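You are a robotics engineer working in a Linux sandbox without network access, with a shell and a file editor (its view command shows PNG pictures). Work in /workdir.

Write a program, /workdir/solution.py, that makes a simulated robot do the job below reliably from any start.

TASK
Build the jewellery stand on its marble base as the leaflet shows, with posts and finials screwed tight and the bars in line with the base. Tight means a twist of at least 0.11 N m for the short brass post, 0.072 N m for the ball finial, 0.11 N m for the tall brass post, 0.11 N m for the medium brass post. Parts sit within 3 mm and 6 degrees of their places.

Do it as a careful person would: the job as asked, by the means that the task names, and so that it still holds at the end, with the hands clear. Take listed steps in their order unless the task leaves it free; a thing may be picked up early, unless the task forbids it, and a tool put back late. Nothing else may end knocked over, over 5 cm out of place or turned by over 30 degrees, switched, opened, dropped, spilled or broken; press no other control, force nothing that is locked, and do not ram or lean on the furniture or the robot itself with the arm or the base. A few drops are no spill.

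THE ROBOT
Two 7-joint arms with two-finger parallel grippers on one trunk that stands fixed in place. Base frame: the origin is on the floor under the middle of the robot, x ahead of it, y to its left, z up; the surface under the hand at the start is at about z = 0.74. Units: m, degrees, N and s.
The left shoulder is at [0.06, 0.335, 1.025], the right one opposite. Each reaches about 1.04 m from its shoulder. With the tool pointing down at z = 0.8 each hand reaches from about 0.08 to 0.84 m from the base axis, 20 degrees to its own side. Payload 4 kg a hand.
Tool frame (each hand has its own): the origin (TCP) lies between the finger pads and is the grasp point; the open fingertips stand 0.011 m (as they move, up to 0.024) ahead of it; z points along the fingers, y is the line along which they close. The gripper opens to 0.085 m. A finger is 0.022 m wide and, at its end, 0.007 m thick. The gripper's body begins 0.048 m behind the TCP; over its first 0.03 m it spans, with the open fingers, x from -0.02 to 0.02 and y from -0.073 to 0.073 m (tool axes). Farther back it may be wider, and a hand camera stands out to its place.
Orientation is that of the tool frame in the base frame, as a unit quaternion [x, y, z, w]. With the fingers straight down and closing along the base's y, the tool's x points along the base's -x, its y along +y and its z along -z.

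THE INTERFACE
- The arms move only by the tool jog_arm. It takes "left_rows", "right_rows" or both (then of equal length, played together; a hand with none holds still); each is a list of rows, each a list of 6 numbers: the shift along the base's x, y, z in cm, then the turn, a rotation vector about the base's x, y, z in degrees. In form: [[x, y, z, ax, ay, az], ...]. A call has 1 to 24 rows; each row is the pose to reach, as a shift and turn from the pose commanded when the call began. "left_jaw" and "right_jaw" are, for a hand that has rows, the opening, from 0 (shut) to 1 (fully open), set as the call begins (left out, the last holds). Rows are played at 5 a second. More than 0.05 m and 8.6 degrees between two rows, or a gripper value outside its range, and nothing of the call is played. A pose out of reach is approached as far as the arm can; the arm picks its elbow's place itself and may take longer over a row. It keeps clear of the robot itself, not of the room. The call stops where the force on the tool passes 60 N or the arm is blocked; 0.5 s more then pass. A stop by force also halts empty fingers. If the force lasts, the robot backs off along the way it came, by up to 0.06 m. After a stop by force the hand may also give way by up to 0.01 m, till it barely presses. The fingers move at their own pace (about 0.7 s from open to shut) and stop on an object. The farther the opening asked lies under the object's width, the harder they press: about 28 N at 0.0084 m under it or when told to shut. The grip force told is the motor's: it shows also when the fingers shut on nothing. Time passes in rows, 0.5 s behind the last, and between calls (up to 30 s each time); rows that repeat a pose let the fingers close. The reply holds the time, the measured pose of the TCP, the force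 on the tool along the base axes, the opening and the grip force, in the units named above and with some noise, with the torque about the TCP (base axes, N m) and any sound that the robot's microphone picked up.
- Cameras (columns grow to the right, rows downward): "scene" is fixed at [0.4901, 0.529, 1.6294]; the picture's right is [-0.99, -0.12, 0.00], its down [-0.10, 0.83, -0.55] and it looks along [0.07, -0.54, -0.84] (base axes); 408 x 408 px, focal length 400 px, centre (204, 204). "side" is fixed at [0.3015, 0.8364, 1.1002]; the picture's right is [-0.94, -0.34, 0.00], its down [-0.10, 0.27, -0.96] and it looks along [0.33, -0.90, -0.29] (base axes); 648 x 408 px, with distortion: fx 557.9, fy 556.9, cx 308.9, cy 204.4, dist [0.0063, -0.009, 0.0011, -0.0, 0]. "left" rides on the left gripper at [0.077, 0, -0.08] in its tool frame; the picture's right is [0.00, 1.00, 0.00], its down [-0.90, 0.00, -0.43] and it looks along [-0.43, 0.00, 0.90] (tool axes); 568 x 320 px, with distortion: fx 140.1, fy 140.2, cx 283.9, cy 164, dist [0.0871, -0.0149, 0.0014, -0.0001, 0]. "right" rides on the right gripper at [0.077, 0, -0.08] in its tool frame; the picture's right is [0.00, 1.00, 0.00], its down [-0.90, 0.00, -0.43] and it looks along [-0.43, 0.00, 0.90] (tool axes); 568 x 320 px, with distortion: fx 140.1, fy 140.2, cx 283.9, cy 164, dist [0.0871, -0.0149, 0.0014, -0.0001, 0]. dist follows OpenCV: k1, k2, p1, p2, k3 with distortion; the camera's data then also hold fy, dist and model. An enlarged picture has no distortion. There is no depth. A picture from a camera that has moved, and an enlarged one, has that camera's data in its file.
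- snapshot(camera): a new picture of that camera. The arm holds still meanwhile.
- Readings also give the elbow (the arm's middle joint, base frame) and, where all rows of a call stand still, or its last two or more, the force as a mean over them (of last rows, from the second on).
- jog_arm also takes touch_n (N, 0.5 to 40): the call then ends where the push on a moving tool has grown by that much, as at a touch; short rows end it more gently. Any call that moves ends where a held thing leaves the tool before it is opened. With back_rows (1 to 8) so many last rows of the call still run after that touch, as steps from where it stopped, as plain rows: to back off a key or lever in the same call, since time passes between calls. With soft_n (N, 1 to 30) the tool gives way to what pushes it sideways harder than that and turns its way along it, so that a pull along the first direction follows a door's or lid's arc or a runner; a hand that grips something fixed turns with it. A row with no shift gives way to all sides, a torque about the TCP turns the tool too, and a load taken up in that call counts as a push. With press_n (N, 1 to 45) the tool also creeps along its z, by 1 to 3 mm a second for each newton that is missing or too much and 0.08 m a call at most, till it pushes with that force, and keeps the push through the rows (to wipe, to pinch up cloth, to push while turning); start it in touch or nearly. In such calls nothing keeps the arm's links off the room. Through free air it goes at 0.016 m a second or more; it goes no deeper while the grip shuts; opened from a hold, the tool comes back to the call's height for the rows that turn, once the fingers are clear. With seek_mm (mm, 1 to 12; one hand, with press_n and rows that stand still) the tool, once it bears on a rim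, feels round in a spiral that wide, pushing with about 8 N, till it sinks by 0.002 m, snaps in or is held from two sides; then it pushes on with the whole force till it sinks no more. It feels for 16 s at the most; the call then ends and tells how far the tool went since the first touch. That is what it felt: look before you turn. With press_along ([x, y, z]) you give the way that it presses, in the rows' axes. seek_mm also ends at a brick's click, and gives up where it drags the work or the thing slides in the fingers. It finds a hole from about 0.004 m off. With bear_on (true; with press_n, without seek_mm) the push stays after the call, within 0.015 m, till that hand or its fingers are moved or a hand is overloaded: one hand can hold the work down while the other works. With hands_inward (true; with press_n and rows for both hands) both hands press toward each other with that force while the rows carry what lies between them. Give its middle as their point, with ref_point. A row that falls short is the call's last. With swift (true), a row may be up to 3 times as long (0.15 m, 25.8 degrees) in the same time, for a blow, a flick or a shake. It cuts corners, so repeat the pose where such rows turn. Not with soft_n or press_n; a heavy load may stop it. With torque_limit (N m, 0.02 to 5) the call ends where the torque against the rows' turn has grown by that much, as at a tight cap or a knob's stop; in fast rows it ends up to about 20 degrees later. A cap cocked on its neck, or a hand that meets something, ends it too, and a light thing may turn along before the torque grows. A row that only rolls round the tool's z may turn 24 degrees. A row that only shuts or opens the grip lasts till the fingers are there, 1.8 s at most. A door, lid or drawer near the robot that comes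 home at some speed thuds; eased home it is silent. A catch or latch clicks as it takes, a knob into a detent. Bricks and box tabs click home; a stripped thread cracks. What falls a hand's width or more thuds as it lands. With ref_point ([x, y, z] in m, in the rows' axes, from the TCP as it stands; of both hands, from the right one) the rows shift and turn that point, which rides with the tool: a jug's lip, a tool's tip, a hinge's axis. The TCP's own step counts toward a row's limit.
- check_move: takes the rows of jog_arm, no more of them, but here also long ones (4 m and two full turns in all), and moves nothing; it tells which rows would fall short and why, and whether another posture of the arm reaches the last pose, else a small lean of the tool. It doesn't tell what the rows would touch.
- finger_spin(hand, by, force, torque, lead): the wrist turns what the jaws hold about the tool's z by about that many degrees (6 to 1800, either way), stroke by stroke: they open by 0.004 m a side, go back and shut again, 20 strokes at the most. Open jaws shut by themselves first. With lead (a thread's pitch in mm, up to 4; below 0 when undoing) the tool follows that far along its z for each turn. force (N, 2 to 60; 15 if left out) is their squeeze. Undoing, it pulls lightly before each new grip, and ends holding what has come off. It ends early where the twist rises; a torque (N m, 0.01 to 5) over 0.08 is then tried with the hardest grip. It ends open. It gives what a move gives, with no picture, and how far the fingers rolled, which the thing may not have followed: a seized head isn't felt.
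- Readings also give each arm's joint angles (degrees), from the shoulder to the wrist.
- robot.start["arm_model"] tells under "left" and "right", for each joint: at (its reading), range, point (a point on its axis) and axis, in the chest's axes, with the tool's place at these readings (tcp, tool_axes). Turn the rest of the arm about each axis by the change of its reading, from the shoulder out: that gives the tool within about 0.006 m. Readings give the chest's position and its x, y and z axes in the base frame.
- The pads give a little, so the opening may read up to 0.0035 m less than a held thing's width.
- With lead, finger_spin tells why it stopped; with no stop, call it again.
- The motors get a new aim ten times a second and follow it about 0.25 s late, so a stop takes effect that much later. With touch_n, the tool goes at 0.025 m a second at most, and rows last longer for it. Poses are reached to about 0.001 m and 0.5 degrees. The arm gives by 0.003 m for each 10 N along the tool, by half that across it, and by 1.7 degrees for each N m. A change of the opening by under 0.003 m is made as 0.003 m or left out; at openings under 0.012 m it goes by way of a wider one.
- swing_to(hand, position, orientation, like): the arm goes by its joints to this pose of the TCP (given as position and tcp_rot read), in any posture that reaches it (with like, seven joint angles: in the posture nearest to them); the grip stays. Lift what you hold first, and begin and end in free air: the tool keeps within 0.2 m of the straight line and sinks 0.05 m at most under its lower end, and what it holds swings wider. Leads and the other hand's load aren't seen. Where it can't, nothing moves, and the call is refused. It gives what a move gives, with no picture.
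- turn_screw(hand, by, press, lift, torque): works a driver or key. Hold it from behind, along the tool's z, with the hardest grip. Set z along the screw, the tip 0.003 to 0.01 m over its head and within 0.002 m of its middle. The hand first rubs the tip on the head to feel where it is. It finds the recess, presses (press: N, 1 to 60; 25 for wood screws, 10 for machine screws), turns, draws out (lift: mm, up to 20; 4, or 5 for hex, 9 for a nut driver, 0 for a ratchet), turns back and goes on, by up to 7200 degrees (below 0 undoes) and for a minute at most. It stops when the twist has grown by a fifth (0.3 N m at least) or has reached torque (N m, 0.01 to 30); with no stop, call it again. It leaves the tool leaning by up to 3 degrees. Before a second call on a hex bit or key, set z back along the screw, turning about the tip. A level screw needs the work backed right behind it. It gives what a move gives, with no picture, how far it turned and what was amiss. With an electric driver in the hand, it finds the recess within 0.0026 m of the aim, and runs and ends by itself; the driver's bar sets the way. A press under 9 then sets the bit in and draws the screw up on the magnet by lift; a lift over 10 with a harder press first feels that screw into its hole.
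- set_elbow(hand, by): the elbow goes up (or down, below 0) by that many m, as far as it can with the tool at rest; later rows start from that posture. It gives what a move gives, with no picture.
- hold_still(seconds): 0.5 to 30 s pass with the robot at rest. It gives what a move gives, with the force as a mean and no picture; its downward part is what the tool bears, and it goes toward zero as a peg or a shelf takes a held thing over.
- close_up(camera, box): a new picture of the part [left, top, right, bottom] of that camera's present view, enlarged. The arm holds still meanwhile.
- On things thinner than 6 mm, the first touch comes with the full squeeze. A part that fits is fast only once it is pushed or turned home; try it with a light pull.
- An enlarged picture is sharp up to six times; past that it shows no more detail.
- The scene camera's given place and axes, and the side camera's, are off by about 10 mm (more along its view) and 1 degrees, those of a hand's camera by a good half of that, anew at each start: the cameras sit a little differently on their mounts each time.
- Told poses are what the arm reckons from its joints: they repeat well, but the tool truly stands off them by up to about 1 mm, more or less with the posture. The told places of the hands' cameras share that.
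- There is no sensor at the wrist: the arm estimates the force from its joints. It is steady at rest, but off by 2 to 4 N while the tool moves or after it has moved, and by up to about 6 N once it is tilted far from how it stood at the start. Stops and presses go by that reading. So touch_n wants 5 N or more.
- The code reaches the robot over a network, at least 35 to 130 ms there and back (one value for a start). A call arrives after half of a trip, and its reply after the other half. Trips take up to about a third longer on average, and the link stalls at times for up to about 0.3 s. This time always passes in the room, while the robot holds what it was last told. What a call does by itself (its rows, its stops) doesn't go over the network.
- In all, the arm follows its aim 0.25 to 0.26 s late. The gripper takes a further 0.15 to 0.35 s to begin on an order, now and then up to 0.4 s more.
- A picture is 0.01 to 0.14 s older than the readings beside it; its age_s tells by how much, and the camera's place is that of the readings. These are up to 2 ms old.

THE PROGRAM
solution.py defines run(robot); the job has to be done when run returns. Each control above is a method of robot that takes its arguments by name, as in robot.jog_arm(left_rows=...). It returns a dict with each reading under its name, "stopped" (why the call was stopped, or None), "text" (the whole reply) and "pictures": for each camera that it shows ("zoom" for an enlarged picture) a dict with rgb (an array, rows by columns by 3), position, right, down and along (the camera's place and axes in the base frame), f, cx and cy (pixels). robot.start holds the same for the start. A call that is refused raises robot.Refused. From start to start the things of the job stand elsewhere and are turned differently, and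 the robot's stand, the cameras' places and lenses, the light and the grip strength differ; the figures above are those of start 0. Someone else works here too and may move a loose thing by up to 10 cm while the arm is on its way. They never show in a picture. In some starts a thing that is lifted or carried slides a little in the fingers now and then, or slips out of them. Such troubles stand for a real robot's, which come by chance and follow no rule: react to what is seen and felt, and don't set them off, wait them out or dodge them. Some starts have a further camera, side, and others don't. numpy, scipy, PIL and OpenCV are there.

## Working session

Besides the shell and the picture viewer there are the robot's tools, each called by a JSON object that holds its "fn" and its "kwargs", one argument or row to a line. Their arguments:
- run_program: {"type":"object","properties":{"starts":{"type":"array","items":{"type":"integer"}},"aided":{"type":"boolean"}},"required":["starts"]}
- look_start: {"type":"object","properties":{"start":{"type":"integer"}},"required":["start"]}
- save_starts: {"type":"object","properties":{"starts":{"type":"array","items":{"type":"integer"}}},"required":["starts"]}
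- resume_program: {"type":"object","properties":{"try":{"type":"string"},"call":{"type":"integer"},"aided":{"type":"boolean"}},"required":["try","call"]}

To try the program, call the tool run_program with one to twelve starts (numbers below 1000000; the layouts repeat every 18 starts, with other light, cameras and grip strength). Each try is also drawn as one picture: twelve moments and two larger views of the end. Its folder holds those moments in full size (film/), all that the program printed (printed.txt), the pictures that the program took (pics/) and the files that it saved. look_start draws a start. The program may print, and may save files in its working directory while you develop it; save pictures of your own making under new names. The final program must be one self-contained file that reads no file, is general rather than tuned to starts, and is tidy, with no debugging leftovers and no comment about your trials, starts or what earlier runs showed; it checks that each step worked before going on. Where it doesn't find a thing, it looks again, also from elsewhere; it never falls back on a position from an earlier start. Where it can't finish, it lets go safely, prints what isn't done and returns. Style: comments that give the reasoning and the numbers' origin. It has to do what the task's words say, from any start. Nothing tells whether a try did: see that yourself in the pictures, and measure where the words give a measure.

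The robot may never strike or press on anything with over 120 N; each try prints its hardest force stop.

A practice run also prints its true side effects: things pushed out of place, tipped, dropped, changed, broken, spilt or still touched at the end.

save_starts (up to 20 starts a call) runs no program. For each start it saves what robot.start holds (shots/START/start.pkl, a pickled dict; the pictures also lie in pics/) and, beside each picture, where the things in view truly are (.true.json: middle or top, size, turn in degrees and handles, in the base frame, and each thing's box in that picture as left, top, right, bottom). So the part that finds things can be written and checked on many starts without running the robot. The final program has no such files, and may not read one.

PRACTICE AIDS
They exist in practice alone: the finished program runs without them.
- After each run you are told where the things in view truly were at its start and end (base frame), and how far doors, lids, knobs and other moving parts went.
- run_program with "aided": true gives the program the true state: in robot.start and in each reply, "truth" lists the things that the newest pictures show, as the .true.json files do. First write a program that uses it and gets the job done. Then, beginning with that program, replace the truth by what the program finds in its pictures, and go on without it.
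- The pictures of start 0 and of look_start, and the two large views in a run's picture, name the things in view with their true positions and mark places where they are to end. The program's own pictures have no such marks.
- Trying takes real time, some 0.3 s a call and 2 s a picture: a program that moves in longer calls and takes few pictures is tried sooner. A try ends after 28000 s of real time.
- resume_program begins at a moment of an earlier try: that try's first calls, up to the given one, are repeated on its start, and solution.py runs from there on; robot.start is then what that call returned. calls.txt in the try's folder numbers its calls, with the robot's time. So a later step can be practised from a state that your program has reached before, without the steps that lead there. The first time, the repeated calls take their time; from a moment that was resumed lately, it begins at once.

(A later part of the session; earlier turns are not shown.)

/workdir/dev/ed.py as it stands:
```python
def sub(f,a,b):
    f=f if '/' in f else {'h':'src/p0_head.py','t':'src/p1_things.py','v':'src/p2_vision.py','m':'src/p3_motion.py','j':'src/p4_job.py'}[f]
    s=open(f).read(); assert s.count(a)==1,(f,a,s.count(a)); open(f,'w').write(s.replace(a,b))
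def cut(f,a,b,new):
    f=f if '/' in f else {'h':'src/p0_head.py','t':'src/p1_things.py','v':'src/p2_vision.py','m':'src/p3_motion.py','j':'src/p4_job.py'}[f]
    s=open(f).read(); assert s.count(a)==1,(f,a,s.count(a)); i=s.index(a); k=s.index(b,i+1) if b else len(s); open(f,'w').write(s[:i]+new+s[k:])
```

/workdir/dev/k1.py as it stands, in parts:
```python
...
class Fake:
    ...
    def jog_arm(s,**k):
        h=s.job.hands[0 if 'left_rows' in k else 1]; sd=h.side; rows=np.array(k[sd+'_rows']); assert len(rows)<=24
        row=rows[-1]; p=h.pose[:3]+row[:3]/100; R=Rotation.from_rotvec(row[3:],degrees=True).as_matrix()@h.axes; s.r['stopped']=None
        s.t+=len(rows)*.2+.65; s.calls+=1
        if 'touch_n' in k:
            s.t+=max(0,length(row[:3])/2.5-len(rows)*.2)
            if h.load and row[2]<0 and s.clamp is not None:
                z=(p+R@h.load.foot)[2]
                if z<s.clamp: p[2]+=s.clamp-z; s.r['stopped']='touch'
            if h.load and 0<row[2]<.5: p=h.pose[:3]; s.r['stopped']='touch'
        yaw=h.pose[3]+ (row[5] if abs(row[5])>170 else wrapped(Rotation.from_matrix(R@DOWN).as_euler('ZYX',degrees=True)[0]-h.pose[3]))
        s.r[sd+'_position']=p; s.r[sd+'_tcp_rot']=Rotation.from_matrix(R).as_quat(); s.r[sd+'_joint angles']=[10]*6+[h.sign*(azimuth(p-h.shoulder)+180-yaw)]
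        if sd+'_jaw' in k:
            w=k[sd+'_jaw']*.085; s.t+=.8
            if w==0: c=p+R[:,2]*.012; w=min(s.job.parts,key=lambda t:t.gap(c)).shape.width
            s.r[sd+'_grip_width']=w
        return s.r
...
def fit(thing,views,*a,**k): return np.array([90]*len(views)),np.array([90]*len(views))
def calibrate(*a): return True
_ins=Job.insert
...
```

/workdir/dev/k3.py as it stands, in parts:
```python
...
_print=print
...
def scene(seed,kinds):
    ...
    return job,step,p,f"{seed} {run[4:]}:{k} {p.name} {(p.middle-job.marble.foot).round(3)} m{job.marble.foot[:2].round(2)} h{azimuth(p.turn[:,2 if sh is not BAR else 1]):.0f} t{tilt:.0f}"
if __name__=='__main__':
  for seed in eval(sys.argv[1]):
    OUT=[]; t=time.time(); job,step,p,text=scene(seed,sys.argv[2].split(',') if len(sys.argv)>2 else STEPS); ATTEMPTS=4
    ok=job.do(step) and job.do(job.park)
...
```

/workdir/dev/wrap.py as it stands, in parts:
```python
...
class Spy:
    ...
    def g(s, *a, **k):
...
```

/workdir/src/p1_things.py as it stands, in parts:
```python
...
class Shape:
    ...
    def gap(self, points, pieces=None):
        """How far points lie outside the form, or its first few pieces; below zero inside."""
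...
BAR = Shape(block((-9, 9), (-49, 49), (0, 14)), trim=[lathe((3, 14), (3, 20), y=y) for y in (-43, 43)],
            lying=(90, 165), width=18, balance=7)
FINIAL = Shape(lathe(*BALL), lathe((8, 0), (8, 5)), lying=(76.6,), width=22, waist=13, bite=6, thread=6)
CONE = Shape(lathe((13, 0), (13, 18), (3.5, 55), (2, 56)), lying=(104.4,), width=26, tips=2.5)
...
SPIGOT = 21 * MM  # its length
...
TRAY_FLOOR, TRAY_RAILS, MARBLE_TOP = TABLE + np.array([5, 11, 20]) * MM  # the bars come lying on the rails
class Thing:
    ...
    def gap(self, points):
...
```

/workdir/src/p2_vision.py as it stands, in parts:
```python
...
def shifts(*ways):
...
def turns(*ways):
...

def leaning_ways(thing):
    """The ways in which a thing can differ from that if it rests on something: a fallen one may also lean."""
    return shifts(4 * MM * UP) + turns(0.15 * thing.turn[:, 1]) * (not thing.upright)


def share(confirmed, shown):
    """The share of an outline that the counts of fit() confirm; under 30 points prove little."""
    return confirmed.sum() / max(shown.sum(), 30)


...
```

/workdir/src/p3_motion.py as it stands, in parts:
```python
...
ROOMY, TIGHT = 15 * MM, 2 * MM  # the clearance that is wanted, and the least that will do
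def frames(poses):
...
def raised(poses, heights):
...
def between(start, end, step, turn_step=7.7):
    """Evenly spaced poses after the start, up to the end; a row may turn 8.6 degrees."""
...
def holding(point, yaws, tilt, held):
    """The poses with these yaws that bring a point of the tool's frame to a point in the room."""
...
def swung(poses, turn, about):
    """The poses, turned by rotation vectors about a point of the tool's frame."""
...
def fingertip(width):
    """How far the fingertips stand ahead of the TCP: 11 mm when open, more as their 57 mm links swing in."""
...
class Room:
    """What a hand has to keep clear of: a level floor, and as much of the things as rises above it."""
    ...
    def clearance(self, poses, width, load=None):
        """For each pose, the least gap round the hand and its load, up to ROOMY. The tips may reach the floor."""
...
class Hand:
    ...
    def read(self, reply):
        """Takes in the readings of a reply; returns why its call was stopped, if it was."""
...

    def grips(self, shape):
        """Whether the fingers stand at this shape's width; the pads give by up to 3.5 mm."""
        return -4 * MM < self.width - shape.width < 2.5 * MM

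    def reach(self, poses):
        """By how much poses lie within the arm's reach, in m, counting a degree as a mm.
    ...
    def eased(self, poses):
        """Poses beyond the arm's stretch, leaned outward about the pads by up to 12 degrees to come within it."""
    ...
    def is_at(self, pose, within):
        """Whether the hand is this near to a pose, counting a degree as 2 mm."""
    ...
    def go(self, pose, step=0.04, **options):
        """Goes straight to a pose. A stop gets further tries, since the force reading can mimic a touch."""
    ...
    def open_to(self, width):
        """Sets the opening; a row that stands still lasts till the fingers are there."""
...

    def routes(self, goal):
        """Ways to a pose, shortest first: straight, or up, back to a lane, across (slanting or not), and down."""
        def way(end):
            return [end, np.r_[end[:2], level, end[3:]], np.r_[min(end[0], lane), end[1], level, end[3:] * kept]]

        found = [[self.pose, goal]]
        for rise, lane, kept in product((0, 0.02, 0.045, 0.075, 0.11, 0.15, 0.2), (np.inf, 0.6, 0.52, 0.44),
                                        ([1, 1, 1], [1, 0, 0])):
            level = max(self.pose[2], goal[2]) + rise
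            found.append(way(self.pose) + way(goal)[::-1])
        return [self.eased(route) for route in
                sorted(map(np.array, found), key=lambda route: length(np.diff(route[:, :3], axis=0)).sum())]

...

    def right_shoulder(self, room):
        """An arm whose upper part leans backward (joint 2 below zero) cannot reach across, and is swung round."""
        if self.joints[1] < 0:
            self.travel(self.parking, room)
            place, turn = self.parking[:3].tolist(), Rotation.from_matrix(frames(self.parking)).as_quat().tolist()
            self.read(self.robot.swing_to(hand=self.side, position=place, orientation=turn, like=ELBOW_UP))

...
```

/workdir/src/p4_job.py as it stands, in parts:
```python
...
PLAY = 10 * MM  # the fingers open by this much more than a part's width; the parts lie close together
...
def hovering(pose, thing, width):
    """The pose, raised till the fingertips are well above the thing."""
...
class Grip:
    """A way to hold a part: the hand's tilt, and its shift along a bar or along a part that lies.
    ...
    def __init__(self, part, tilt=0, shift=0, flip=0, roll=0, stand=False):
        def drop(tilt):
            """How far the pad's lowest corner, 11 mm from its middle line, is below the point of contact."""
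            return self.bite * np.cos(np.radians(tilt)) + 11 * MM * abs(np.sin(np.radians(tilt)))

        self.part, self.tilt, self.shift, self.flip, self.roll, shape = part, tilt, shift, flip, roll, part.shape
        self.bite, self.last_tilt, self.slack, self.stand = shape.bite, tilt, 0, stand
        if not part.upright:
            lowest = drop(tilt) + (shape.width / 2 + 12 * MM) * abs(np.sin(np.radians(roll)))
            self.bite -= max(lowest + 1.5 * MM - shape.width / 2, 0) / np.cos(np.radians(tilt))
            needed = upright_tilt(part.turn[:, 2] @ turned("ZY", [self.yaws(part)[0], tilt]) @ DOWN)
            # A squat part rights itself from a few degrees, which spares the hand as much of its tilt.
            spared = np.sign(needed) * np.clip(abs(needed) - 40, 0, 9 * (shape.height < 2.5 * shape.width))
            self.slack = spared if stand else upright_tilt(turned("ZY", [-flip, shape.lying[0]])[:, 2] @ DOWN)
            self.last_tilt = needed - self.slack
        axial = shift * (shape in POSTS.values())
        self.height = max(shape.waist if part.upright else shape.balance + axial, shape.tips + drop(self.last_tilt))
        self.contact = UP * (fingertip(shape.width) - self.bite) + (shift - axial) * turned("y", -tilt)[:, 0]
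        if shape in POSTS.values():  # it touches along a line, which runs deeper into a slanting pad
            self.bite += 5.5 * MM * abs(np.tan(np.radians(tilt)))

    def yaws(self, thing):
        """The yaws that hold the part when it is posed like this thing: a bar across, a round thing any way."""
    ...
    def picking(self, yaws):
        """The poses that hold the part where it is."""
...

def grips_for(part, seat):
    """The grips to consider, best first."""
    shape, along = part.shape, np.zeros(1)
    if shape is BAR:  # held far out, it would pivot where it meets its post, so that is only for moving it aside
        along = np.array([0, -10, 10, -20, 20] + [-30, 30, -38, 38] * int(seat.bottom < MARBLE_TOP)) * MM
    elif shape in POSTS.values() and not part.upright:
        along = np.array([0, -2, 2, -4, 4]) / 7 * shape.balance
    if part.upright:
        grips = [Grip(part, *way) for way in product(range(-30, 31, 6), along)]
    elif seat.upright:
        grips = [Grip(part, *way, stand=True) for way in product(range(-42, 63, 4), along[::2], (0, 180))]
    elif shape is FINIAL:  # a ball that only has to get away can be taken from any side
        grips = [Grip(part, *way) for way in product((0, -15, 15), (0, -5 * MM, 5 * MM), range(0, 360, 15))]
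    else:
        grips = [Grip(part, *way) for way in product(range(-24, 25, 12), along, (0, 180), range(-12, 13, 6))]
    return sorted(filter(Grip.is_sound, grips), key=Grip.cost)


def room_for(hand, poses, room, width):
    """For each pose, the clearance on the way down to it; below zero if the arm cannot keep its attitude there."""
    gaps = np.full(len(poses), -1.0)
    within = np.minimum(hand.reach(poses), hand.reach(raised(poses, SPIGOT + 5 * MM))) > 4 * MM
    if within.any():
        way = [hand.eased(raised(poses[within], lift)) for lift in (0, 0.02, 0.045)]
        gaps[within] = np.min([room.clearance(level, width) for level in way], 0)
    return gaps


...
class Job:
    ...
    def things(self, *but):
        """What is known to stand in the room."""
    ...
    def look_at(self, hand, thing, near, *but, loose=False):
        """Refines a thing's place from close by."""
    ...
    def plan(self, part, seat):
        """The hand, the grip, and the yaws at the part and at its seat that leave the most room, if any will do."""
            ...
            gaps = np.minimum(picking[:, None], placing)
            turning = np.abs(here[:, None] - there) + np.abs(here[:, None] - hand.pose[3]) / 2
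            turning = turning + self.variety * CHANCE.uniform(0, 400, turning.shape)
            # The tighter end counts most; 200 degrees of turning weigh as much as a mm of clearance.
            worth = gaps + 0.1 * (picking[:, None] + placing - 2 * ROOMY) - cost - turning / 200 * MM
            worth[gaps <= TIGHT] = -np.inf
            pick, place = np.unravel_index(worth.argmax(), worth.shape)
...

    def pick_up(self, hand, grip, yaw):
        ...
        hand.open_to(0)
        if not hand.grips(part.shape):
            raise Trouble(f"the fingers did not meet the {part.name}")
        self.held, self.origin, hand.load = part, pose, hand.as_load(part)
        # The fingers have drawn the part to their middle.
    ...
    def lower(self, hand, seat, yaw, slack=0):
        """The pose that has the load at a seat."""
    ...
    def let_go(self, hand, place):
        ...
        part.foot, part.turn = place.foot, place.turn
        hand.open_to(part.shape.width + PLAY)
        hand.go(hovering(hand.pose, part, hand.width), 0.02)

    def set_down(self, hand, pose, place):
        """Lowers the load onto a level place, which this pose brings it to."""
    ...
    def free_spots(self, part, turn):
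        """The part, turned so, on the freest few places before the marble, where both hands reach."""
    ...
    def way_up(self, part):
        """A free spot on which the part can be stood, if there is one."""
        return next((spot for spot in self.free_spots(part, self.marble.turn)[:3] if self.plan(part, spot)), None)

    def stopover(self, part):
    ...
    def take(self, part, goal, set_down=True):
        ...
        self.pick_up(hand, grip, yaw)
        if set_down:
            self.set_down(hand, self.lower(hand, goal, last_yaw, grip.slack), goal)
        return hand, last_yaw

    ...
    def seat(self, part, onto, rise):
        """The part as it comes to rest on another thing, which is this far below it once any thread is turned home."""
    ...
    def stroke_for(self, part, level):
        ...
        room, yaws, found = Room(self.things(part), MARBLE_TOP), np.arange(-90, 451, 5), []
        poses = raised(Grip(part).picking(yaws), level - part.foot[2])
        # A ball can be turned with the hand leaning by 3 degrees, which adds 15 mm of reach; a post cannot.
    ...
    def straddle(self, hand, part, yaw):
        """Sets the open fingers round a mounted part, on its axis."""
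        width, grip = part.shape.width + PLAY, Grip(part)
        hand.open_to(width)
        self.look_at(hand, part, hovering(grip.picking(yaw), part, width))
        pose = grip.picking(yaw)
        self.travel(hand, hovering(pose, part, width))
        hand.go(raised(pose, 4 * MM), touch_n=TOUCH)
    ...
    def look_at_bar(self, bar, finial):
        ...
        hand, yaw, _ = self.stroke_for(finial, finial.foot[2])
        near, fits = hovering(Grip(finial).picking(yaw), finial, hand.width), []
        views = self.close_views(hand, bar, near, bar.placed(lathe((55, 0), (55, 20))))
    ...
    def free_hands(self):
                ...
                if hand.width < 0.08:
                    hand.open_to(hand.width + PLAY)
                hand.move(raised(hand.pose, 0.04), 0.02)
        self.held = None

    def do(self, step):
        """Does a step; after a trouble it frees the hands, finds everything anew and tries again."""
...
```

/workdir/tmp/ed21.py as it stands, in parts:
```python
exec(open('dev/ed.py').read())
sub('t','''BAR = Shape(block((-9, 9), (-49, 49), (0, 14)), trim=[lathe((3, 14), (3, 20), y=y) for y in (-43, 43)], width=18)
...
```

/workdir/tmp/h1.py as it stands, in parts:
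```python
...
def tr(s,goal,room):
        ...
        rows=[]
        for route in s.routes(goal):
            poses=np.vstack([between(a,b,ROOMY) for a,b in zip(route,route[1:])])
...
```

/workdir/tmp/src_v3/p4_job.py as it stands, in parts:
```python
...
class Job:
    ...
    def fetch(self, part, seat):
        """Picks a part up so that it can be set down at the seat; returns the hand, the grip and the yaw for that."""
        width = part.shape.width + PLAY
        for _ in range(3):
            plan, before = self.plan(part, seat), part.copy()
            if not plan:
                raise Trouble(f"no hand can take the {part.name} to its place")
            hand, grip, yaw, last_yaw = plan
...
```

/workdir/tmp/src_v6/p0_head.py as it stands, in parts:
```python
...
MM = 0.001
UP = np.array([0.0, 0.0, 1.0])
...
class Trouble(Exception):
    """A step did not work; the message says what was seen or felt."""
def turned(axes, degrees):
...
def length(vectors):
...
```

```bash
cd /workdir && cat > tmp/ed22.py <<'EOF'
exec(open('dev/ed.py').read())
cut('v','def leaning_ways','def share(','''def leaning_ways(thing):
    """The ways in which a thing can differ from that if it rests on something: a fallen one, or a bar, may lean."""
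    axes = [thing.turn[:, 1]] * (not thing.upright) + [np.cross(thing.turn[:, 1], UP)] * (thing.shape is BAR)
    return shifts(4 * MM * UP) + turns(*(0.15 * axis for axis in axes))


''')
EOF
python tmp/ed22.py; python tmp/b5.py 0 > tmp/o1 & python tmp/b5.py 1 > tmp/o2; wait; cat tmp/o1 tmp/o2 | sort -n | awk '!($4==90 && $6>84 && $6<96)'
```

```text
5 025_start10 true 4 roll 4 knobs 0.6 [0.98 0.92] was [0.55 0.97] err [-0.8 -0.3 -1.5] 1.0
7 025_start11 true 0 roll 0 knobs 0.62 [0.65 1.  ] was [0.65 1.  ] err [ 0.3  0.9 -0.5] 9.1
9 025_start12 true 0 roll 0 knobs 0.59 [0.59 1.  ] was [0.59 1.  ] err [ 0.5  0.9 -0.4] 8.9
13 025_start15 true 101 roll 94 knobs 0.21 [0.82 0.92] was [0.83 0.27] err [ 0.1  0.1 -1.4] 8.9
19 025_start17 true 0 roll 0 knobs 0.62 [0.7  0.99] was [0.7  0.99] err [ 0.4 -0.8 -0.3] 9.3
20 025_start17 true 0 roll 0 knobs 0.66 [0.62 1.  ] was [0.62 1.  ] err [ 0.3 -1.1 -0.4] 9.3
23 025_start3 true 0 roll 0 knobs 0.6 [0.73 1.  ] was [0.73 1.  ] err [ 0.4  0.5 -0.2] 9.2
25 025_start3 true 180 roll 177 knobs 0.2 [0.97 0.98] was [0.98 0.99] err [ 0.4  0.5 -0.1] 8.9
26 025_start4 true 7 roll 6 knobs 0.74 [1.   0.94] was [0.46 0.88] err [-0.1  0.6 -0.9] 0.9
28 025_start4 true 170 roll 171 knobs 0.2 [0.97 0.76] was [0.45 0.7 ] err [-0.4  0.4 -1.1] 8.8
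62 027_start84 true 0 roll 0 knobs 0.6 [0.63 1.  ] was [0.63 1.  ] err None 9.0
69 027_start88 true 0 roll 0 knobs 0.56 [0.65 0.98] was [0.65 0.98] err None 9.2
73 027_start89 true 0 roll 0 knobs 0.51 [0.87 0.99] was [0.87 0.99] err None 0.5
77 [0.553 0.594 0.668 0.806]
80 [0.555 0.598 0.674 0.81 ]
91 028_start10 true 90 roll 84 knobs 0.62 [0.97 0.6 ] was [0.63 0.55] err [ 1.1  0.3 -0.2] 8.9
97 028_start10 true 14 roll 8 knobs 0.74 [0.96 0.99] was [0.92 0.36] err [-0.4 -0.2 -1.8] 0.9
100 028_start11 true 0 roll 0 knobs 0.63 [0.65 1.  ] was [0.65 1.  ] err [ 0.5  0.8 -0.2] 9.2
102 028_start11 true 85 roll 85 knobs 0.56 [0.9  0.86] was [0.49 0.3 ] err [-0.2  0.7 -0.7] 8.9
103 028_start11 true 85 roll 85 knobs 0.77 [0.98 0.98] was [0.73 0.33] err [-0.2  1.2 -0.4] 3.4
110 028_start12 true 7 roll 5 knobs 0.73 [0.96 1.  ] was [0.49 0.93] err [-0.3  0.8 -0.4] 0.9
114 028_start15 true 90 roll 163 knobs 0.2 [0.13 0.12] was [0.1  0.13] err [-36.9  29.6 -10.2] 8.8
124 028_start16 true 95 roll 96 knobs 0.73 [0.99 0.99] was [0.93 0.92] err [0.3 1.3 0. ] 5.8
125 028_start16 true 84 roll 170 knobs 0.2 [0.78 0.01] was [0.8  0.01] err [  4.4 -48.2 -18.7] 8.9
126 028_start16 true 84 roll 85 knobs 0.77 [0.99 0.99] was [0.91 0.29] err [ 0.3  0.  -0.7] 6.1
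133 028_start16 true 84 roll 85 knobs 0.42 [0.98 1.  ] was [0.46 0.55] err [ 0.   0.9 -0.6] 8.9
134 028_start16 true 84 roll 86 knobs 0.51 [1. 1.] was [0.83 0.45] err [-0.2  1.  -0.8] 3.4
135 028_start16 true 84 roll 85 knobs 0.6 [0.99 0.83] was [0.88 0.45] err [ 0.3  0.6 -1.1] 8.8
148 028_start2 true 9 roll 9 knobs 0.75 [1. 1.] was [0.32 0.72] err [-0.7  0.1 -0.7] 0.9
149 028_start2 true 9 roll 9 knobs 0.78 [1.   0.99] was [0.33 0.77] err [-0.5  0.6 -0.8] 0.9
152 028_start2 true 46 roll 48 knobs 0.8 [0.95 0.98] was [0.65 0.56] err [ 0.2  0.2 -0.4] 3.4
153 028_start2 true 46 roll 52 knobs 0.71 [0.95 0.95] was [0.88 0.48] err [ 0.5 -0.1 -0.7] 3.5
160 028_start3 true 149 roll 150 knobs 0.2 [0.81 0.99] was [0.5  0.89] err [ 0.6  1.  -1.3] 9.1
161 028_start3 true 149 roll 150 knobs 0.2 [0.82 1.  ] was [0.52 0.86] err [ 0.7  1.3 -2. ] 9.0
167 028_start3 true 95 roll 94 knobs 0.76 [0.94 0.99] was [0.5  0.31] err [ 0.7  0.2 -0.9] 6.3
168 028_start3 true 95 roll 94 knobs 0.64 [0.96 0.84] was [0.86 0.37] err [ 0.6  0.6 -1.4] 9.1
170 028_start3 true 95 roll 93 knobs 0.43 [1. 1.] was [0.93 0.36] err [ 0.7 -0.3 -1. ] 6.4
182 028_start4 true 180 roll 179 knobs 0.2 [1.   0.98] was [1.   0.99] err [-0.6  0.2 -1.2] 8.9
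184 028_start6 true 0 roll 0 knobs 0.82 [0.98 0.64] was [0.98 0.64] err [-0.2  0.8 -0.7] 9.2
188 028_start6 true 0 roll 0 knobs 0.74 [0.94 0.6 ] was [0.94 0.6 ] err [-0.3  0.6 -0.9] 8.9
192 028_start6 true 0 roll 1 knobs 0.78 [0.94 0.72] was [0.95 0.64] err [ 0.1  0.3 -1.8] 9.1
195 028_start6 true 0 roll 0 knobs 0.81 [0.53 1.  ] was [0.53 1.  ] err [-0.   0.7 -0.7] 9.0
196 028_start6 true 0 roll 0 knobs 0.76 [0.68 1.  ] was [0.68 1.  ] err [-0.   0.6 -0.7] 9.0
208 028_start9 true 0 roll 9 knobs 0.6 [0.87 0.84] was [0.89 0.84] err [-2.8 -0.9 -7.9] 9.2
209 028_start9 true 0 roll 1 knobs 0.53 [0.9  0.92] was [0.89 0.92] err [-2.5 -1.1 -9.3] 9.1
213 028_start9 true 20 roll 0 knobs 0.5 [0.95 0.53] was [0.95 0.53] err [-0.6 -0.6 -1.2] 8.9
214 028_start9 true 0 roll 0 knobs 0.62 [0.73 0.89] was [0.73 0.89] err [-0.1 -0.6 -0.6] 9.0
222 029_start90 true 0 roll 0 knobs 0.61 [0.74 1.  ] was [0.74 1.  ] err None 9.1
231 029_start93 true 0 roll 0 knobs 0.52 [0.67 0.96] was [0.67 0.96] err None 9.3
```

```bash
cd /workdir && cat > tmp/ed23.py <<'EOF'
exec(open('dev/ed.py').read())
# --- tipping a bar
sub('j','''        self.bite, self.last_tilt, self.slack, self.stand = shape.bite, tilt, 0, stand
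''','''        self.width, self.bite, self.last_tilt, self.slack, self.stand = shape.width, shape.bite, tilt, 0, stand
''')
sub('j','''def grips_for(part, seat):
    """The grips to consider, best first."""
''','''class TippingGrip(Grip):
    """A hold on the top 6 mm of a bar that lies on its side, 18 mm high and 14 wide; flip is 90 or -90.

    The bar is set down on an edge, leaning by 45 degrees. From 38 on, it falls onto its underside.
    """

    def __init__(self, part, tilt, shift, flip):
        super().__init__(part, tilt, shift, flip)
        along, across, down = turned("y", -tilt).T
        self.width, self.bite, self.height, self.last_tilt = 14 * MM, 6 * MM, 7 * MM, tilt
        self.contact = UP * fingertip(self.width) + down * (3 + 11 * abs(down[0])) * MM + along * shift
        self.underside = across * np.sign(flip)
        self.edge = self.contact + down * 9 * MM + self.underside * 7 * MM

    def placing(self, seat, yaws):
        poses = holding(seat.foot, yaws, self.tilt, self.edge + self.underside * 9 * MM)
        return swung(poses, np.cross(UP, frames(poses) @ self.underside) * np.radians(45), self.edge)


def grips_for(part, seat):
    """The grips to consider, best first."""
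''')
sub('j','''        grips = [Grip(part, *way) for way in product(range(-30, 31, 6), along)]
''','''        grips = [Grip(part, *way) for way in product(range(-30, 31, 6), along)]
    elif shape is BAR:  # one on its back cannot be leaned far enough
        ways = product(range(-18, 19, 6), along, (90, -90)) if seat.upright and part.turn[2, 2] > -0.7 else ()
        grips = [TippingGrip(part, *way) for way in ways]
''')
sub('m','''    def grips(self, shape):
        """Whether the fingers stand at this shape's width; the pads give by up to 3.5 mm."""
        return -4 * MM < self.width - shape.width < 2.5 * MM
''','''    def grips(self, width):
        """Whether the fingers stand at this width; the pads give by up to 3.5 mm."""
        return -4 * MM < self.width - width < 2.5 * MM
''')
sub('j','''        if not hand.grips(part.shape):
            raise Trouble(f"the fingers did not meet the {part.name}")
        self.held''','''        if not hand.grips(grip.width):
            raise Trouble(f"the fingers did not meet the {part.name}")
        self.held''')
sub('j','hand.grips(part.shape):','hand.grips(part.shape.width):')
sub('j','''        hand.open_to(part.shape.width + PLAY)
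        hand.go(hovering(hand.pose, part, hand.width), 0.02)
''','''        hand.open_to(hand.width + PLAY)
        if abs(hand.pose[5]) > 30:  # leaning so far, the hand has a finger under the part
            hand.go(hand.pose - np.r_[0.02 * hand.axes[:, 2], 0, 0, 0], 0.01)
        hand.go(hovering(hand.pose, part, hand.width), 0.02)
''')
sub('j','''        return next((spot for spot in self.free_spots(part, self.marble.turn)[:3] if self.plan(part, spot)), None)
''','''        turn = turned("z", 0 if part.upright else 90)  # a hand that tips a bar over can only lean sideways
        return next((spot for spot in self.free_spots(part, turn)[:3] if self.plan(part, spot)), None)
''')
sub('j','''        if set_down:
            self.set_down(hand, self.lower(hand, goal, last_yaw, grip.slack), goal)
''','''        if isinstance(grip, TippingGrip):
            self.set_down(hand, grip.placing(goal, last_yaw), goal)
        elif set_down:
            self.set_down(hand, self.lower(hand, goal, last_yaw, grip.slack), goal)
''')
# --- a deeper hold on a finial that is carried
sub('t','width=22, waist=13, bite=6, thread=6)','width=22, waist=13, bite=10, thread=6)')
sub('j','''def room_for(hand''','''def turning(part, yaws):
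    """The poses that hold a mounted part to turn it; a finial is taken higher, so that the fingers clear its bar."""
    return raised(Grip(part).picking(yaws), 4 * MM * (part.shape is FINIAL))


def room_for(hand''')
sub('j','poses = raised(Grip(part).picking(yaws), level - part.foot[2])','poses = raised(turning(part, yaws), level - part.foot[2])')
sub('j','''        width, grip = part.shape.width + PLAY, Grip(part)
        hand.open_to(width)
        self.look_at(hand, part, hovering(grip.picking(yaw), part, width))
        pose = grip.picking(yaw)
''','''        width = part.shape.width + PLAY
        hand.open_to(width)
        self.look_at(hand, part, hovering(turning(part, yaw), part, width))
        pose = turning(part, yaw)
''')
sub('j','hovering(Grip(finial).picking(yaw), finial, hand.width)','hovering(turning(finial, yaw), finial, hand.width)')
s=open('src/p4_job.py').read()
i=s.index('turning = np.abs(here'); k=s.index('worth[gaps <= TIGHT]')
s=s[:i]+s[i:k].replace('turning = ','sweep = ').replace('turning + ','sweep + ').replace('turning.shape','sweep.shape').replace('- turning / 200','- sweep / 200')+s[k:]
open('src/p4_job.py','w').write(s)
# --- ways with a step aside
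cut('m','    def routes(self, goal):','    def right_shoulder','''    def routes(self, goal, aside):
        """Ways to a pose, shortest first: straight, or aside, up, back to a lane, across, down and in."""
        def way(end):
            x, y, z = end[:3] + aside
            return [end, np.r_[x, y, z, end[3:]], np.r_[x, y, level, end[3:]],
                    np.r_[min(x, lane), y, level, end[3], end[4:] * slanting]]

        found = [[self.pose, goal]]
        for rise, lane, slanting in product((0, 0.02, 0.045, 0.075, 0.11, 0.15, 0.2), (1, 0.6, 0.52, 0.44), (1, 0)):
            level = max(self.pose[2], goal[2]) + rise
            found.append(way(self.pose) + way(goal)[::-1])
        return [self.eased(route) for route in
                sorted(map(np.array, found), key=lambda route: length(np.diff(route[:, :3], axis=0)).sum())]

    def best_route(self, goal, room, aside):
        """The shortest way that has room, or else the roomiest, if any will do."""
        ends = np.array([self.pose, self.eased(goal)])
        at_ends, best = room.clearance(ends, self.width, self.load), (-np.inf, None)
        for route in self.routes(goal, aside):
            poses = np.vstack([between(start, end, ROOMY) for start, end in zip(route, route[1:])])
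            if self.reach(poses).min() < min(self.reach(ends).min(), 0) - 5 * MM:
                continue
            gaps = room.clearance(poses, self.width, self.load)
            # Where an end is cramped, the way has to open out from there.
            wanted = (at_ends + 0.15 * length(poses[:, None, :3] - ends[:, :3])).min(1).clip(max=ROOMY) - MM
            if gaps.min() > min(TIGHT, at_ends.min() - MM) and (gaps - wanted).min() > best[0]:
                best = (gaps - wanted).min(), route
            if best[0] >= 0:
                break
        return best[1]

    def travel(self, goal, room):
        """Goes through free air to a pose; where something overhangs an end, by way of a step aside."""
        asides = [np.zeros(3), *(0.03 * turned("z", heading)[:, 0] for heading in range(0, 360, 45))]
        route = next((route for aside in asides if (route := self.best_route(goal, room, aside)) is not None), None)
        if route is None:
            raise Trouble(f"there is no clear way for the {self.side} hand")
        for pose in route[1:]:
            if not self.is_at(pose, 1.5 * MM):
                self.go(pose)

''')
EOF
python tmp/ed23.py && python dev/mk.py && awk 'length>120' src/*.py; sed -i 's/for route in s.routes(goal):/for route in s.routes(goal,np.zeros(3)):/' tmp/h1.py; (python tmp/h1.py '[75,83,86]' > tmp/o1 &  python dev/k3.py 'range(20)' bar > tmp/o2; wait); cat tmp/o1 tmp/o2 | cut -c1-250
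```

```text
Still running in the background as job /tmp/bash_jobs.1000/f6cde57a9fd9 (pid 23328).
```

```bash
cd /workdir && cat tmp/o1 tmp/o2 | cut -c1-250; ps aux | grep python | head -5
```

```text
True 75 start79:13 finial [0.065 0.132 0.011] m[0.57 0.01] h161 t77 ['fin:l-15s-5>-15', 'lay', 'fin:r-26>42', 'up', 'fin:l0']
True 83 start83:14 pink cone [ 0.03  -0.053  0.01 ] m[0.57 0.11] h16 t104 ['pin:l-24r6', 'lay', 'pin:r-42>53', 'up', 'pin:r-12']
True 86 start91:18 lid [ 0.07  -0.159 -0.007] m[0.57 0.01] h0 t0 ['lid:r-24']
FAIL 0 start91:10 bar [ 0.032 -0.293 -0.005] m[0.57 0.01] h128 t0 pin:r-18 up cre:r0 up pot:r0 up !no hand can take the bar !no hand can take the bar !no hand can take the bar !no hand can take the bar cpu 69
FAIL 1 start103:9 bar [ 0.053 -0.02   0.01 ] m[0.62 0.01] h45 t0 !no hand can take the bar !no hand can take the bar !no hand can take the bar !no hand can take the bar cpu 48
FAIL 2 start82:10 bar [ 0.016 -0.241 -0.005] m[ 0.62 -0.09] h66 t0 tea:r0 up cre:r0 up !no hand can take the bar !no hand can take the bar !no hand can take the bar !no hand can take the bar cpu 59
FAIL 3 start75:10 bar [ 0.042 -0.249 -0.006] m[0.62 0.06] h170 t90 cre:r-6 up tea:r0 up lid:r-6 up pin:r12 up !no hand can take the bar !no hand can take the bar !no hand can take the bar !no hand can take the bar cpu 77
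FAIL 4 start98:10 bar [ 0.014 -0.284 -0.005] m[0.57 0.01] h176 t0 cre:r0 up pin:r12 up tea:r0 up !no hand can take the bar !no hand can take the bar !no hand can take the bar !no hand can take the bar cpu 68
FAIL 5 start95:10 bar [ 0.025 -0.304 -0.006] m[0.57 0.01] h-8 t90 cre:r0 up pin:r0 up pot:r0 up !no hand can take the bar !no hand can take the bar !no hand can take the bar !no hand can take the bar cpu 68
FAIL 6 start103:9 bar [0.013 0.032 0.01 ] m[0.62 0.01] h-128 t0 !no hand can take the bar !no hand can take the bar !no hand can take the bar !no hand can take the bar cpu 44
FAIL 7 start91:10 bar [-0.003 -0.272 -0.005] m[0.57 0.01] h95 t0 cre:r0 up pin:r0 up !no hand can take the bar !no hand can take the bar !no hand can take the bar !no hand can take the bar cpu 58
FAIL 8 start83:10 bar [ 0.013 -0.332 -0.005] m[0.57 0.11] h22 t0 pin:r0 up cre:r-6 up !no hand can take the bar !no hand can take the bar !no hand can take the bar !no hand can take the bar cpu 56
FAIL 9 start96:9 bar [-0.011  0.029  0.009] m[ 0.57 -0.09] h177 t90 !no hand can take the bar !no hand can take the bar !no hand can take the bar !no hand can take the bar cpu 43
agent    23361  0.0  0.0   4320  2648 ?        S    06:40   0:00 grep python
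```

```bash
cd /workdir && kill -- -$(cat /tmp/bash_jobs.1000/f6cde57a9fd9/pid); grep -n "sweep" src/p4_job.py; cat > tmp/h2.py <<'EOF'
import sys
src=open('dev/k3.py').read(); exec(src[:src.index("if __name__")])
OUT=[]; job,step,p,text=scene(7,['bar']); _print(text,p.upright,p.foot,p.bottom)
seat=job.seat(p,*[step.args[1],step.args[1].shape.height-SPIGOT])
G=grips_for(p,seat); _print(len(G)); g=G[0]; _print(vars(g))
room=Room(job.things(p),p.bottom)
for h in job.hands: _print(room_for(h,g.picking(g.yaws(p)),room,.028),room_for(h,g.placing(seat,g.yaws(seat)),Room(job.things(p),MARBLE_TOP),.028))
_print([(t.name,t.gap(p.cloud).min().round(3)) for t in job.things(p) if t.gap(p.cloud).min()<.03])
EOF
python tmp/h2.py
```

```text
336:            sweep = np.abs(here[:, None] - there) + np.abs(here[:, None] - hand.pose[3]) / 2
337:            sweep = sweep + self.variety * CHANCE.uniform(0, 400, sweep.shape)
339:            worth = gaps + 0.1 * (picking[:, None] + placing - 2 * ROOMY) - cost - sweep / 200 * MM
678:        # A lower post goes first, so that the hand's camera can sweep over it.
7 start91:10 bar [-0.003 -0.272 -0.005] m[0.57 0.01] h95 t0 True [ 0.57  -0.263  0.745] 0.745
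55
{'part': <__main__.Thing object at 0x7fb5983672f0>, 'tilt': 0, 'shift': np.float64(0.0), 'flip': 0, 'roll': 0, 'width': np.float64(0.018000000000000002), 'bite': np.float64(0.014), 'last_tilt': 0, 'slack': 0, 'stand': False, 'height': np.float64(0.016), 'contact': array([0.   , 0.   , 0.011])}
[-1. -1. -1. -1.] [-1. -1. -1. -1.]
[-1.     0.015  0.015 -1.   ] [-1.     0.007  0.007 -1.   ]
[]
```

```bash
cd /workdir && sed -i 's/^def calibrate(\*a): return True/def calibrate(*a): return True\ndef knobs_shown(*a): return 1/' dev/k1.py && sed -i 's/w=min(s.job.parts,key=lambda t:t.gap(c)).shape.width/q=min(s.job.parts,key=lambda t:t.gap(c)); w=.014 if q.shape is BAR and not q.upright else q.shape.width/' dev/k1.py && sed -i 's/ATTEMPTS=4/ATTEMPTS=2/' dev/k3.py && (timeout 500 python dev/k3.py 'range(0,40,2)' bar > tmp/o1 & timeout 500 python dev/k3.py 'range(1,40,2)' bar > tmp/o2; wait); cat tmp/o1 tmp/o2 | cut -c1-200
```

```text
ok   0 start91:10 bar [ 0.032 -0.293 -0.005] m[0.57 0.01] h128 t0 bar:r0s20 cpu 2
ok   2 start82:10 bar [ 0.016 -0.241 -0.005] m[ 0.62 -0.09] h66 t0 bar:r0 cpu 2
ok   4 start98:10 bar [ 0.014 -0.284 -0.005] m[0.57 0.01] h176 t0 bar:r0 cpu 2
ok   6 start103:9 bar [0.013 0.032 0.01 ] m[0.62 0.01] h-128 t0 bar:l18s30 up bar:l-6 cpu 4
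ok   8 start83:10 bar [ 0.013 -0.332 -0.005] m[0.57 0.11] h22 t0 bar:r0 cpu 2
ok   10 start98:10 bar [ 0.005 -0.271 -0.006] m[0.57 0.01] h-179 t90 bar:r0 up bar:r0 cpu 3
ok   12 start82:9 bar [-0.024 -0.275 -0.005] m[ 0.62 -0.09] h-41 t0 bar:r0 cpu 1
ok   14 start95:8 bar [-0.067 -0.024  0.01 ] m[0.57 0.01] h-176 t0 bar:r12s20 cpu 2
ok   16 start104:9 bar [-0.045 -0.224 -0.005] m[0.57 0.01] h-173 t0 bar:r0 cpu 1
ok   18 start87:10 bar [ 0.003 -0.31  -0.005] m[ 0.62 -0.09] h-130 t0 bar:r0 cpu 2
ok   20 start82:10 bar [ 0.037 -0.27  -0.005] m[ 0.62 -0.09] h-54 t0 bar:r0 cpu 2
ok   22 start84:10 bar [ 0.014 -0.244 -0.005] m[0.62 0.06] h-143 t0 bar:r0 cpu 2
ok   24 start83:9 bar [-0.026 -0.25  -0.005] m[0.57 0.11] h107 t0 bar:r-12 cpu 1
ok   26 start89:10 bar [ 0.032 -0.298 -0.005] m[0.57 0.06] h-11 t0 bar:r0 cpu 2
ok   28 start96:9 bar [-0.031 -0.307 -0.006] m[ 0.57 -0.09] h-14 t90 bar:r0 up bar:r-6 cpu 2
ok   30 start79:8 bar [-0.167 -0.263 -0.011] m[0.57 0.01] h-46 t90 bar:r-6 up bar:r6 cpu 3
ok   32 start76:10 bar [-0.024 -0.212 -0.006] m[ 0.62 -0.04] h8 t90 bar:r0 up bar:r0 cpu 3
ok   34 start73:8 bar [-0.033 -0.227 -0.005] m[0.57 0.01] h170 t0 bar:r6 cpu 2
ok   36 start78:9 bar [-0.032 -0.287 -0.005] m[ 0.57 -0.09] h-176 t0 bar:r0 cpu 1
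FAIL 38 start89:8 bar [-0.01  -0.157 -0.01 ] m[0.57 0.06] h175 t0 tea:r0 up !no hand can take the bar !no hand can take the bar cpu 10
FAIL 1 start103:9 bar [ 0.053 -0.02   0.01 ] m[0.62 0.01] h45 t0 !no hand can take the bar !no hand can take the bar cpu 8
ok   3 start75:10 bar [ 0.042 -0.249 -0.006] m[0.62 0.06] h170 t90 bar:r0 up bar:r0 cpu 3
ok   5 start95:10 bar [ 0.025 -0.304 -0.006] m[0.57 0.01] h-8 t90 bar:r0 up bar:r-6 cpu 3
ok   7 start91:10 bar [-0.003 -0.272 -0.005] m[0.57 0.01] h95 t0 bar:r0 cpu 2
ok   9 start96:9 bar [-0.011  0.029  0.009] m[ 0.57 -0.09] h177 t90 bar:l-12 up bar:l12 cpu 4
ok   11 start76:8 bar [0.002 0.117 0.01 ] m[ 0.62 -0.04] h37 t0 bar:l6s10 cpu 2
ok   13 start96:10 bar [ 0.068 -0.129  0.009] m[ 0.57 -0.09] h68 t90 bar:r6s20 up bar:r-6 cpu 4
FAIL 15 start92:10 bar [ 0.023 -0.234 -0.005] m[0.57 0.01] h34 t149 tea:r0 up !no hand can take the bar !no hand can take the bar cpu 3
ok   17 start96:10 bar [ 0.002 -0.244 -0.005] m[ 0.57 -0.09] h130 t0 bar:r0 cpu 2
ok   19 start88:9 bar [-0.015 -0.301 -0.005] m[0.62 0.06] h104 t0 bar:r18s20 cpu 1
ok   21 start94:8 bar [ 0.139  0.054 -0.011] m[ 0.62 -0.04] h69 t90 bar:r18 up bar:l0 cpu 3
ok   23 start92:8 bar [-0.204 -0.257 -0.011] m[0.57 0.01] h-12 t90 bar:r-12 up bar:l0 cpu 3
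ok   25 start76:9 bar [-0.075 -0.278 -0.005] m[ 0.62 -0.04] h-93 t0 bar:r0 cpu 1
ok   27 start92:8 bar [-0.179 -0.232 -0.011] m[0.57 0.01] h72 t90 bar:r6 up bar:l0 cpu 3
ok   29 start74:10 bar [ 0.013 -0.289 -0.005] m[0.57 0.01] h-96 t0 bar:r0 cpu 2
ok   31 start97:9 bar [0.015 0.045 0.01 ] m[0.57 0.01] h164 t0 bar:r-18s-20 cpu 2
ok   33 start88:10 bar [ 0.007 -0.224 -0.005] m[0.62 0.06] h33 t0 bar:r0 cpu 2
ok   35 start84:8 bar [0.07  0.07  0.009] m[0.62 0.06] h39 t90 bar:l-6s-20 up bar:l0 cpu 3
FAIL 37 start92:8 bar [ 0.052 -0.033  0.01 ] m[0.57 0.01] h-129 t0 !no hand can take the bar !no hand can take the bar cpu 9
ok   39 start103:10 bar [ 0.006 -0.309 -0.005] m[0.62 0.01] h-36 t0 bar:r0 cpu 2
```

```bash
cd /workdir && (timeout 570 python dev/k3.py 'range(100,400,2)' > tmp/o1 & timeout 570 python dev/k3.py 'range(101,400,2)' > tmp/o2; wait); cat tmp/o1 tmp/o2 | awk '{k=$4; if($5=="post"||$5=="cone")k=$5; n[k]++; if($1=="FAIL")f[k]++} END{for(k in n)print k,f[k]+0,n[k]}'; grep -h FAIL tmp/o1 tmp/o2 | cut -c6-170
```

```text
finial 12 35
lid 0 10
pot 2 11
cone 9 34
post 1 28
collar 0 28
bar 9 36
102 start76:9 bar [ 0.041 -0.064  0.01 ] m[ 0.62 -0.04] h-44 t0 !no hand can take the bar !no hand can take the bar cpu 7
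104 start96:13 finial [ 0.081  0.036 -0.009] m[ 0.57 -0.09] h-101 t77 !no hand can take the finial !no hand can take the finial cpu 55
110 start98:12 finial [0.003 0.048 0.011] m[0.57 0.01] h-77 t77 !no hand can take the finial !no hand can take the finial cpu 65
134 start99:15 teal cone [-0.001 -0.11   0.01 ] m[0.62 0.06] h90 t104 !no hand can take the teal cone !no hand can take the teal cone cpu 14
158 start99:9 bar [-0.002 -0.261 -0.006] m[0.62 0.06] h-92 t90 tea:r0 up !no hand can take the bar !no hand can take the bar cpu 11
174 start98:8 bar [ 0.024 -0.038  0.01 ] m[0.57 0.01] h100 t149 !no hand can take the bar !no hand can take the bar cpu 2
178 start94:11 finial [-0.066  0.198 -0.003] m[ 0.62 -0.04] h-33 t151 !no hand can take the finial !no hand can take the finial cpu 14
182 start76:15 teal cone [ 0.078 -0.162 -0.01 ] m[ 0.62 -0.04] h26 t104 !no hand can take the teal cone !no hand can take the teal cone cpu 9
206 start96:11 finial [0.005 0.07  0.012] m[ 0.57 -0.09] h45 t136 !no hand can take the finial !no hand can take the finial cpu 36
208 start98:17 pot [ 0.234 -0.311  0.004] m[0.57 0.01] h133 t90 !no hand can take the pot !no hand can take the pot cpu 5
210 start93:6 medium post [ 0.231  0.413 -0.012] m[0.62 0.06] h-62 t90 !no hand can take the medium post !no hand can take the medium post cpu 10
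220 start97:15 teal cone [ 0.014 -0.05   0.01 ] m[0.57 0.01] h-75 t104 !no hand can take the teal cone !no hand can take the teal cone cpu 20
226 start92:17 pot [-0.089 -0.163  0.004] m[0.57 0.01] h-15 t90 !no hand can take the pot !no hand can take the pot cpu 8
228 start91:13 finial [ 0.019  0.25  -0.003] m[0.57 0.01] h-141 t155 !no hand can take the finial !no hand can take the finial cpu 10
252 start104:16 cream cone [ 0.046 -0.043  0.01 ] m[0.57 0.01] h95 t104 !no hand can take the cream cone !no hand can take the cream cone cpu 19
262 start96:14 pink cone [ 0.089 -0.168 -0.01 ] m[ 0.57 -0.09] h-5 t104 tea:r-6 up lid:r0 up !no hand can take the pink cone !no hand can take the pink cone cpu 14
115 start92:12 finial [ 0.085  0.071 -0.009] m[0.57 0.01] h-32 t77 !no hand can take the finial !no hand can take the finial cpu 46
119 start98:9 bar [ 0.014 -0.035  0.009] m[0.57 0.01] h-84 t90 !no hand can take the bar !no hand can take the bar cpu 8
129 start87:11 finial [ 0.024  0.154 -0.009] m[ 0.62 -0.09] h-51 t77 fin:l0 up !no hand can take the finial !no hand can take the finial cpu 65
131 start91:9 bar [-0.103 -0.545 -0.01 ] m[0.57 0.01] h3 t149 !no hand can take the bar !no hand can take the bar cpu 1
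133 start99:10 bar [ 0.069 -0.072  0.009] m[0.62 0.06] h177 t90 !no hand can take the bar !no hand can take the bar cpu 6
135 start104:10 bar [ 0.089 -0.395 -0.01 ] m[0.57 0.01] h168 t149 pin:r12 up pot:r0 up !no hand can take the bar !no hand can take the bar cpu 3
159 start95:16 cream cone [ 0.025 -0.16  -0.01 ] m[0.57 0.01] h180 t104 !no hand can take the cream cone !no hand can take the cream cone cpu 9
165 start89:11 finial [-0.009  0.232 -0.003] m[0.57 0.06] h179 t158 fin:l6 up fin:l0 up !no hand can take the finial !no hand can take the finial cpu 13
177 start89:13 finial [-0.026  0.148 -0.008] m[0.57 0.06] h-14 t158 !no hand can take the finial !no hand can take the finial cpu 11
181 start94:13 finial [ 0.013  0.151 -0.009] m[ 0.62 -0.04] h131 t77 !no hand can take the finial !no hand can take the finial cpu 40
193 start103:12 finial [ 0.044 -0.033  0.011] m[0.62 0.01] h31 t88 !no hand can take the finial !no hand can take the finial cpu 50
217 start96:14 pink cone [0.008 0.088 0.01 ] m[ 0.57 -0.09] h62 t104 !no hand can take the pink cone !no hand can take the pink cone cpu 17
229 start97:11 finial [-0.04   0.484 -0.008] m[0.57 0.01] h-139 t127 !no hand can take the finial !no hand can take the finial cpu 15
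241 start79:9 bar [ 0.013 -0.075  0.009] m[0.57 0.01] h81 t90 !no hand can take the bar !no hand can take the bar cpu 5
257 start94:14 pink cone [-0.055 -0.152 -0.01 ] m[ 0.62 -0.04] h177 t104 !no hand can take the pink cone !no hand can take the pink cone cpu 9
261 start84:10 bar [ 0.015 -0.328 -0.005] m[0.62 0.06] h-124 t149 cre:r-6 up pin:r0 up !no hand can take the bar !no hand can take the bar cpu 3
265 start83:14 pink cone [ 0.023 -0.161 -0.01 ] m[0.57 0.11] h173 t104 tea:r0 up !no hand can take the pink cone !no hand can take the pink cone cpu 17
```

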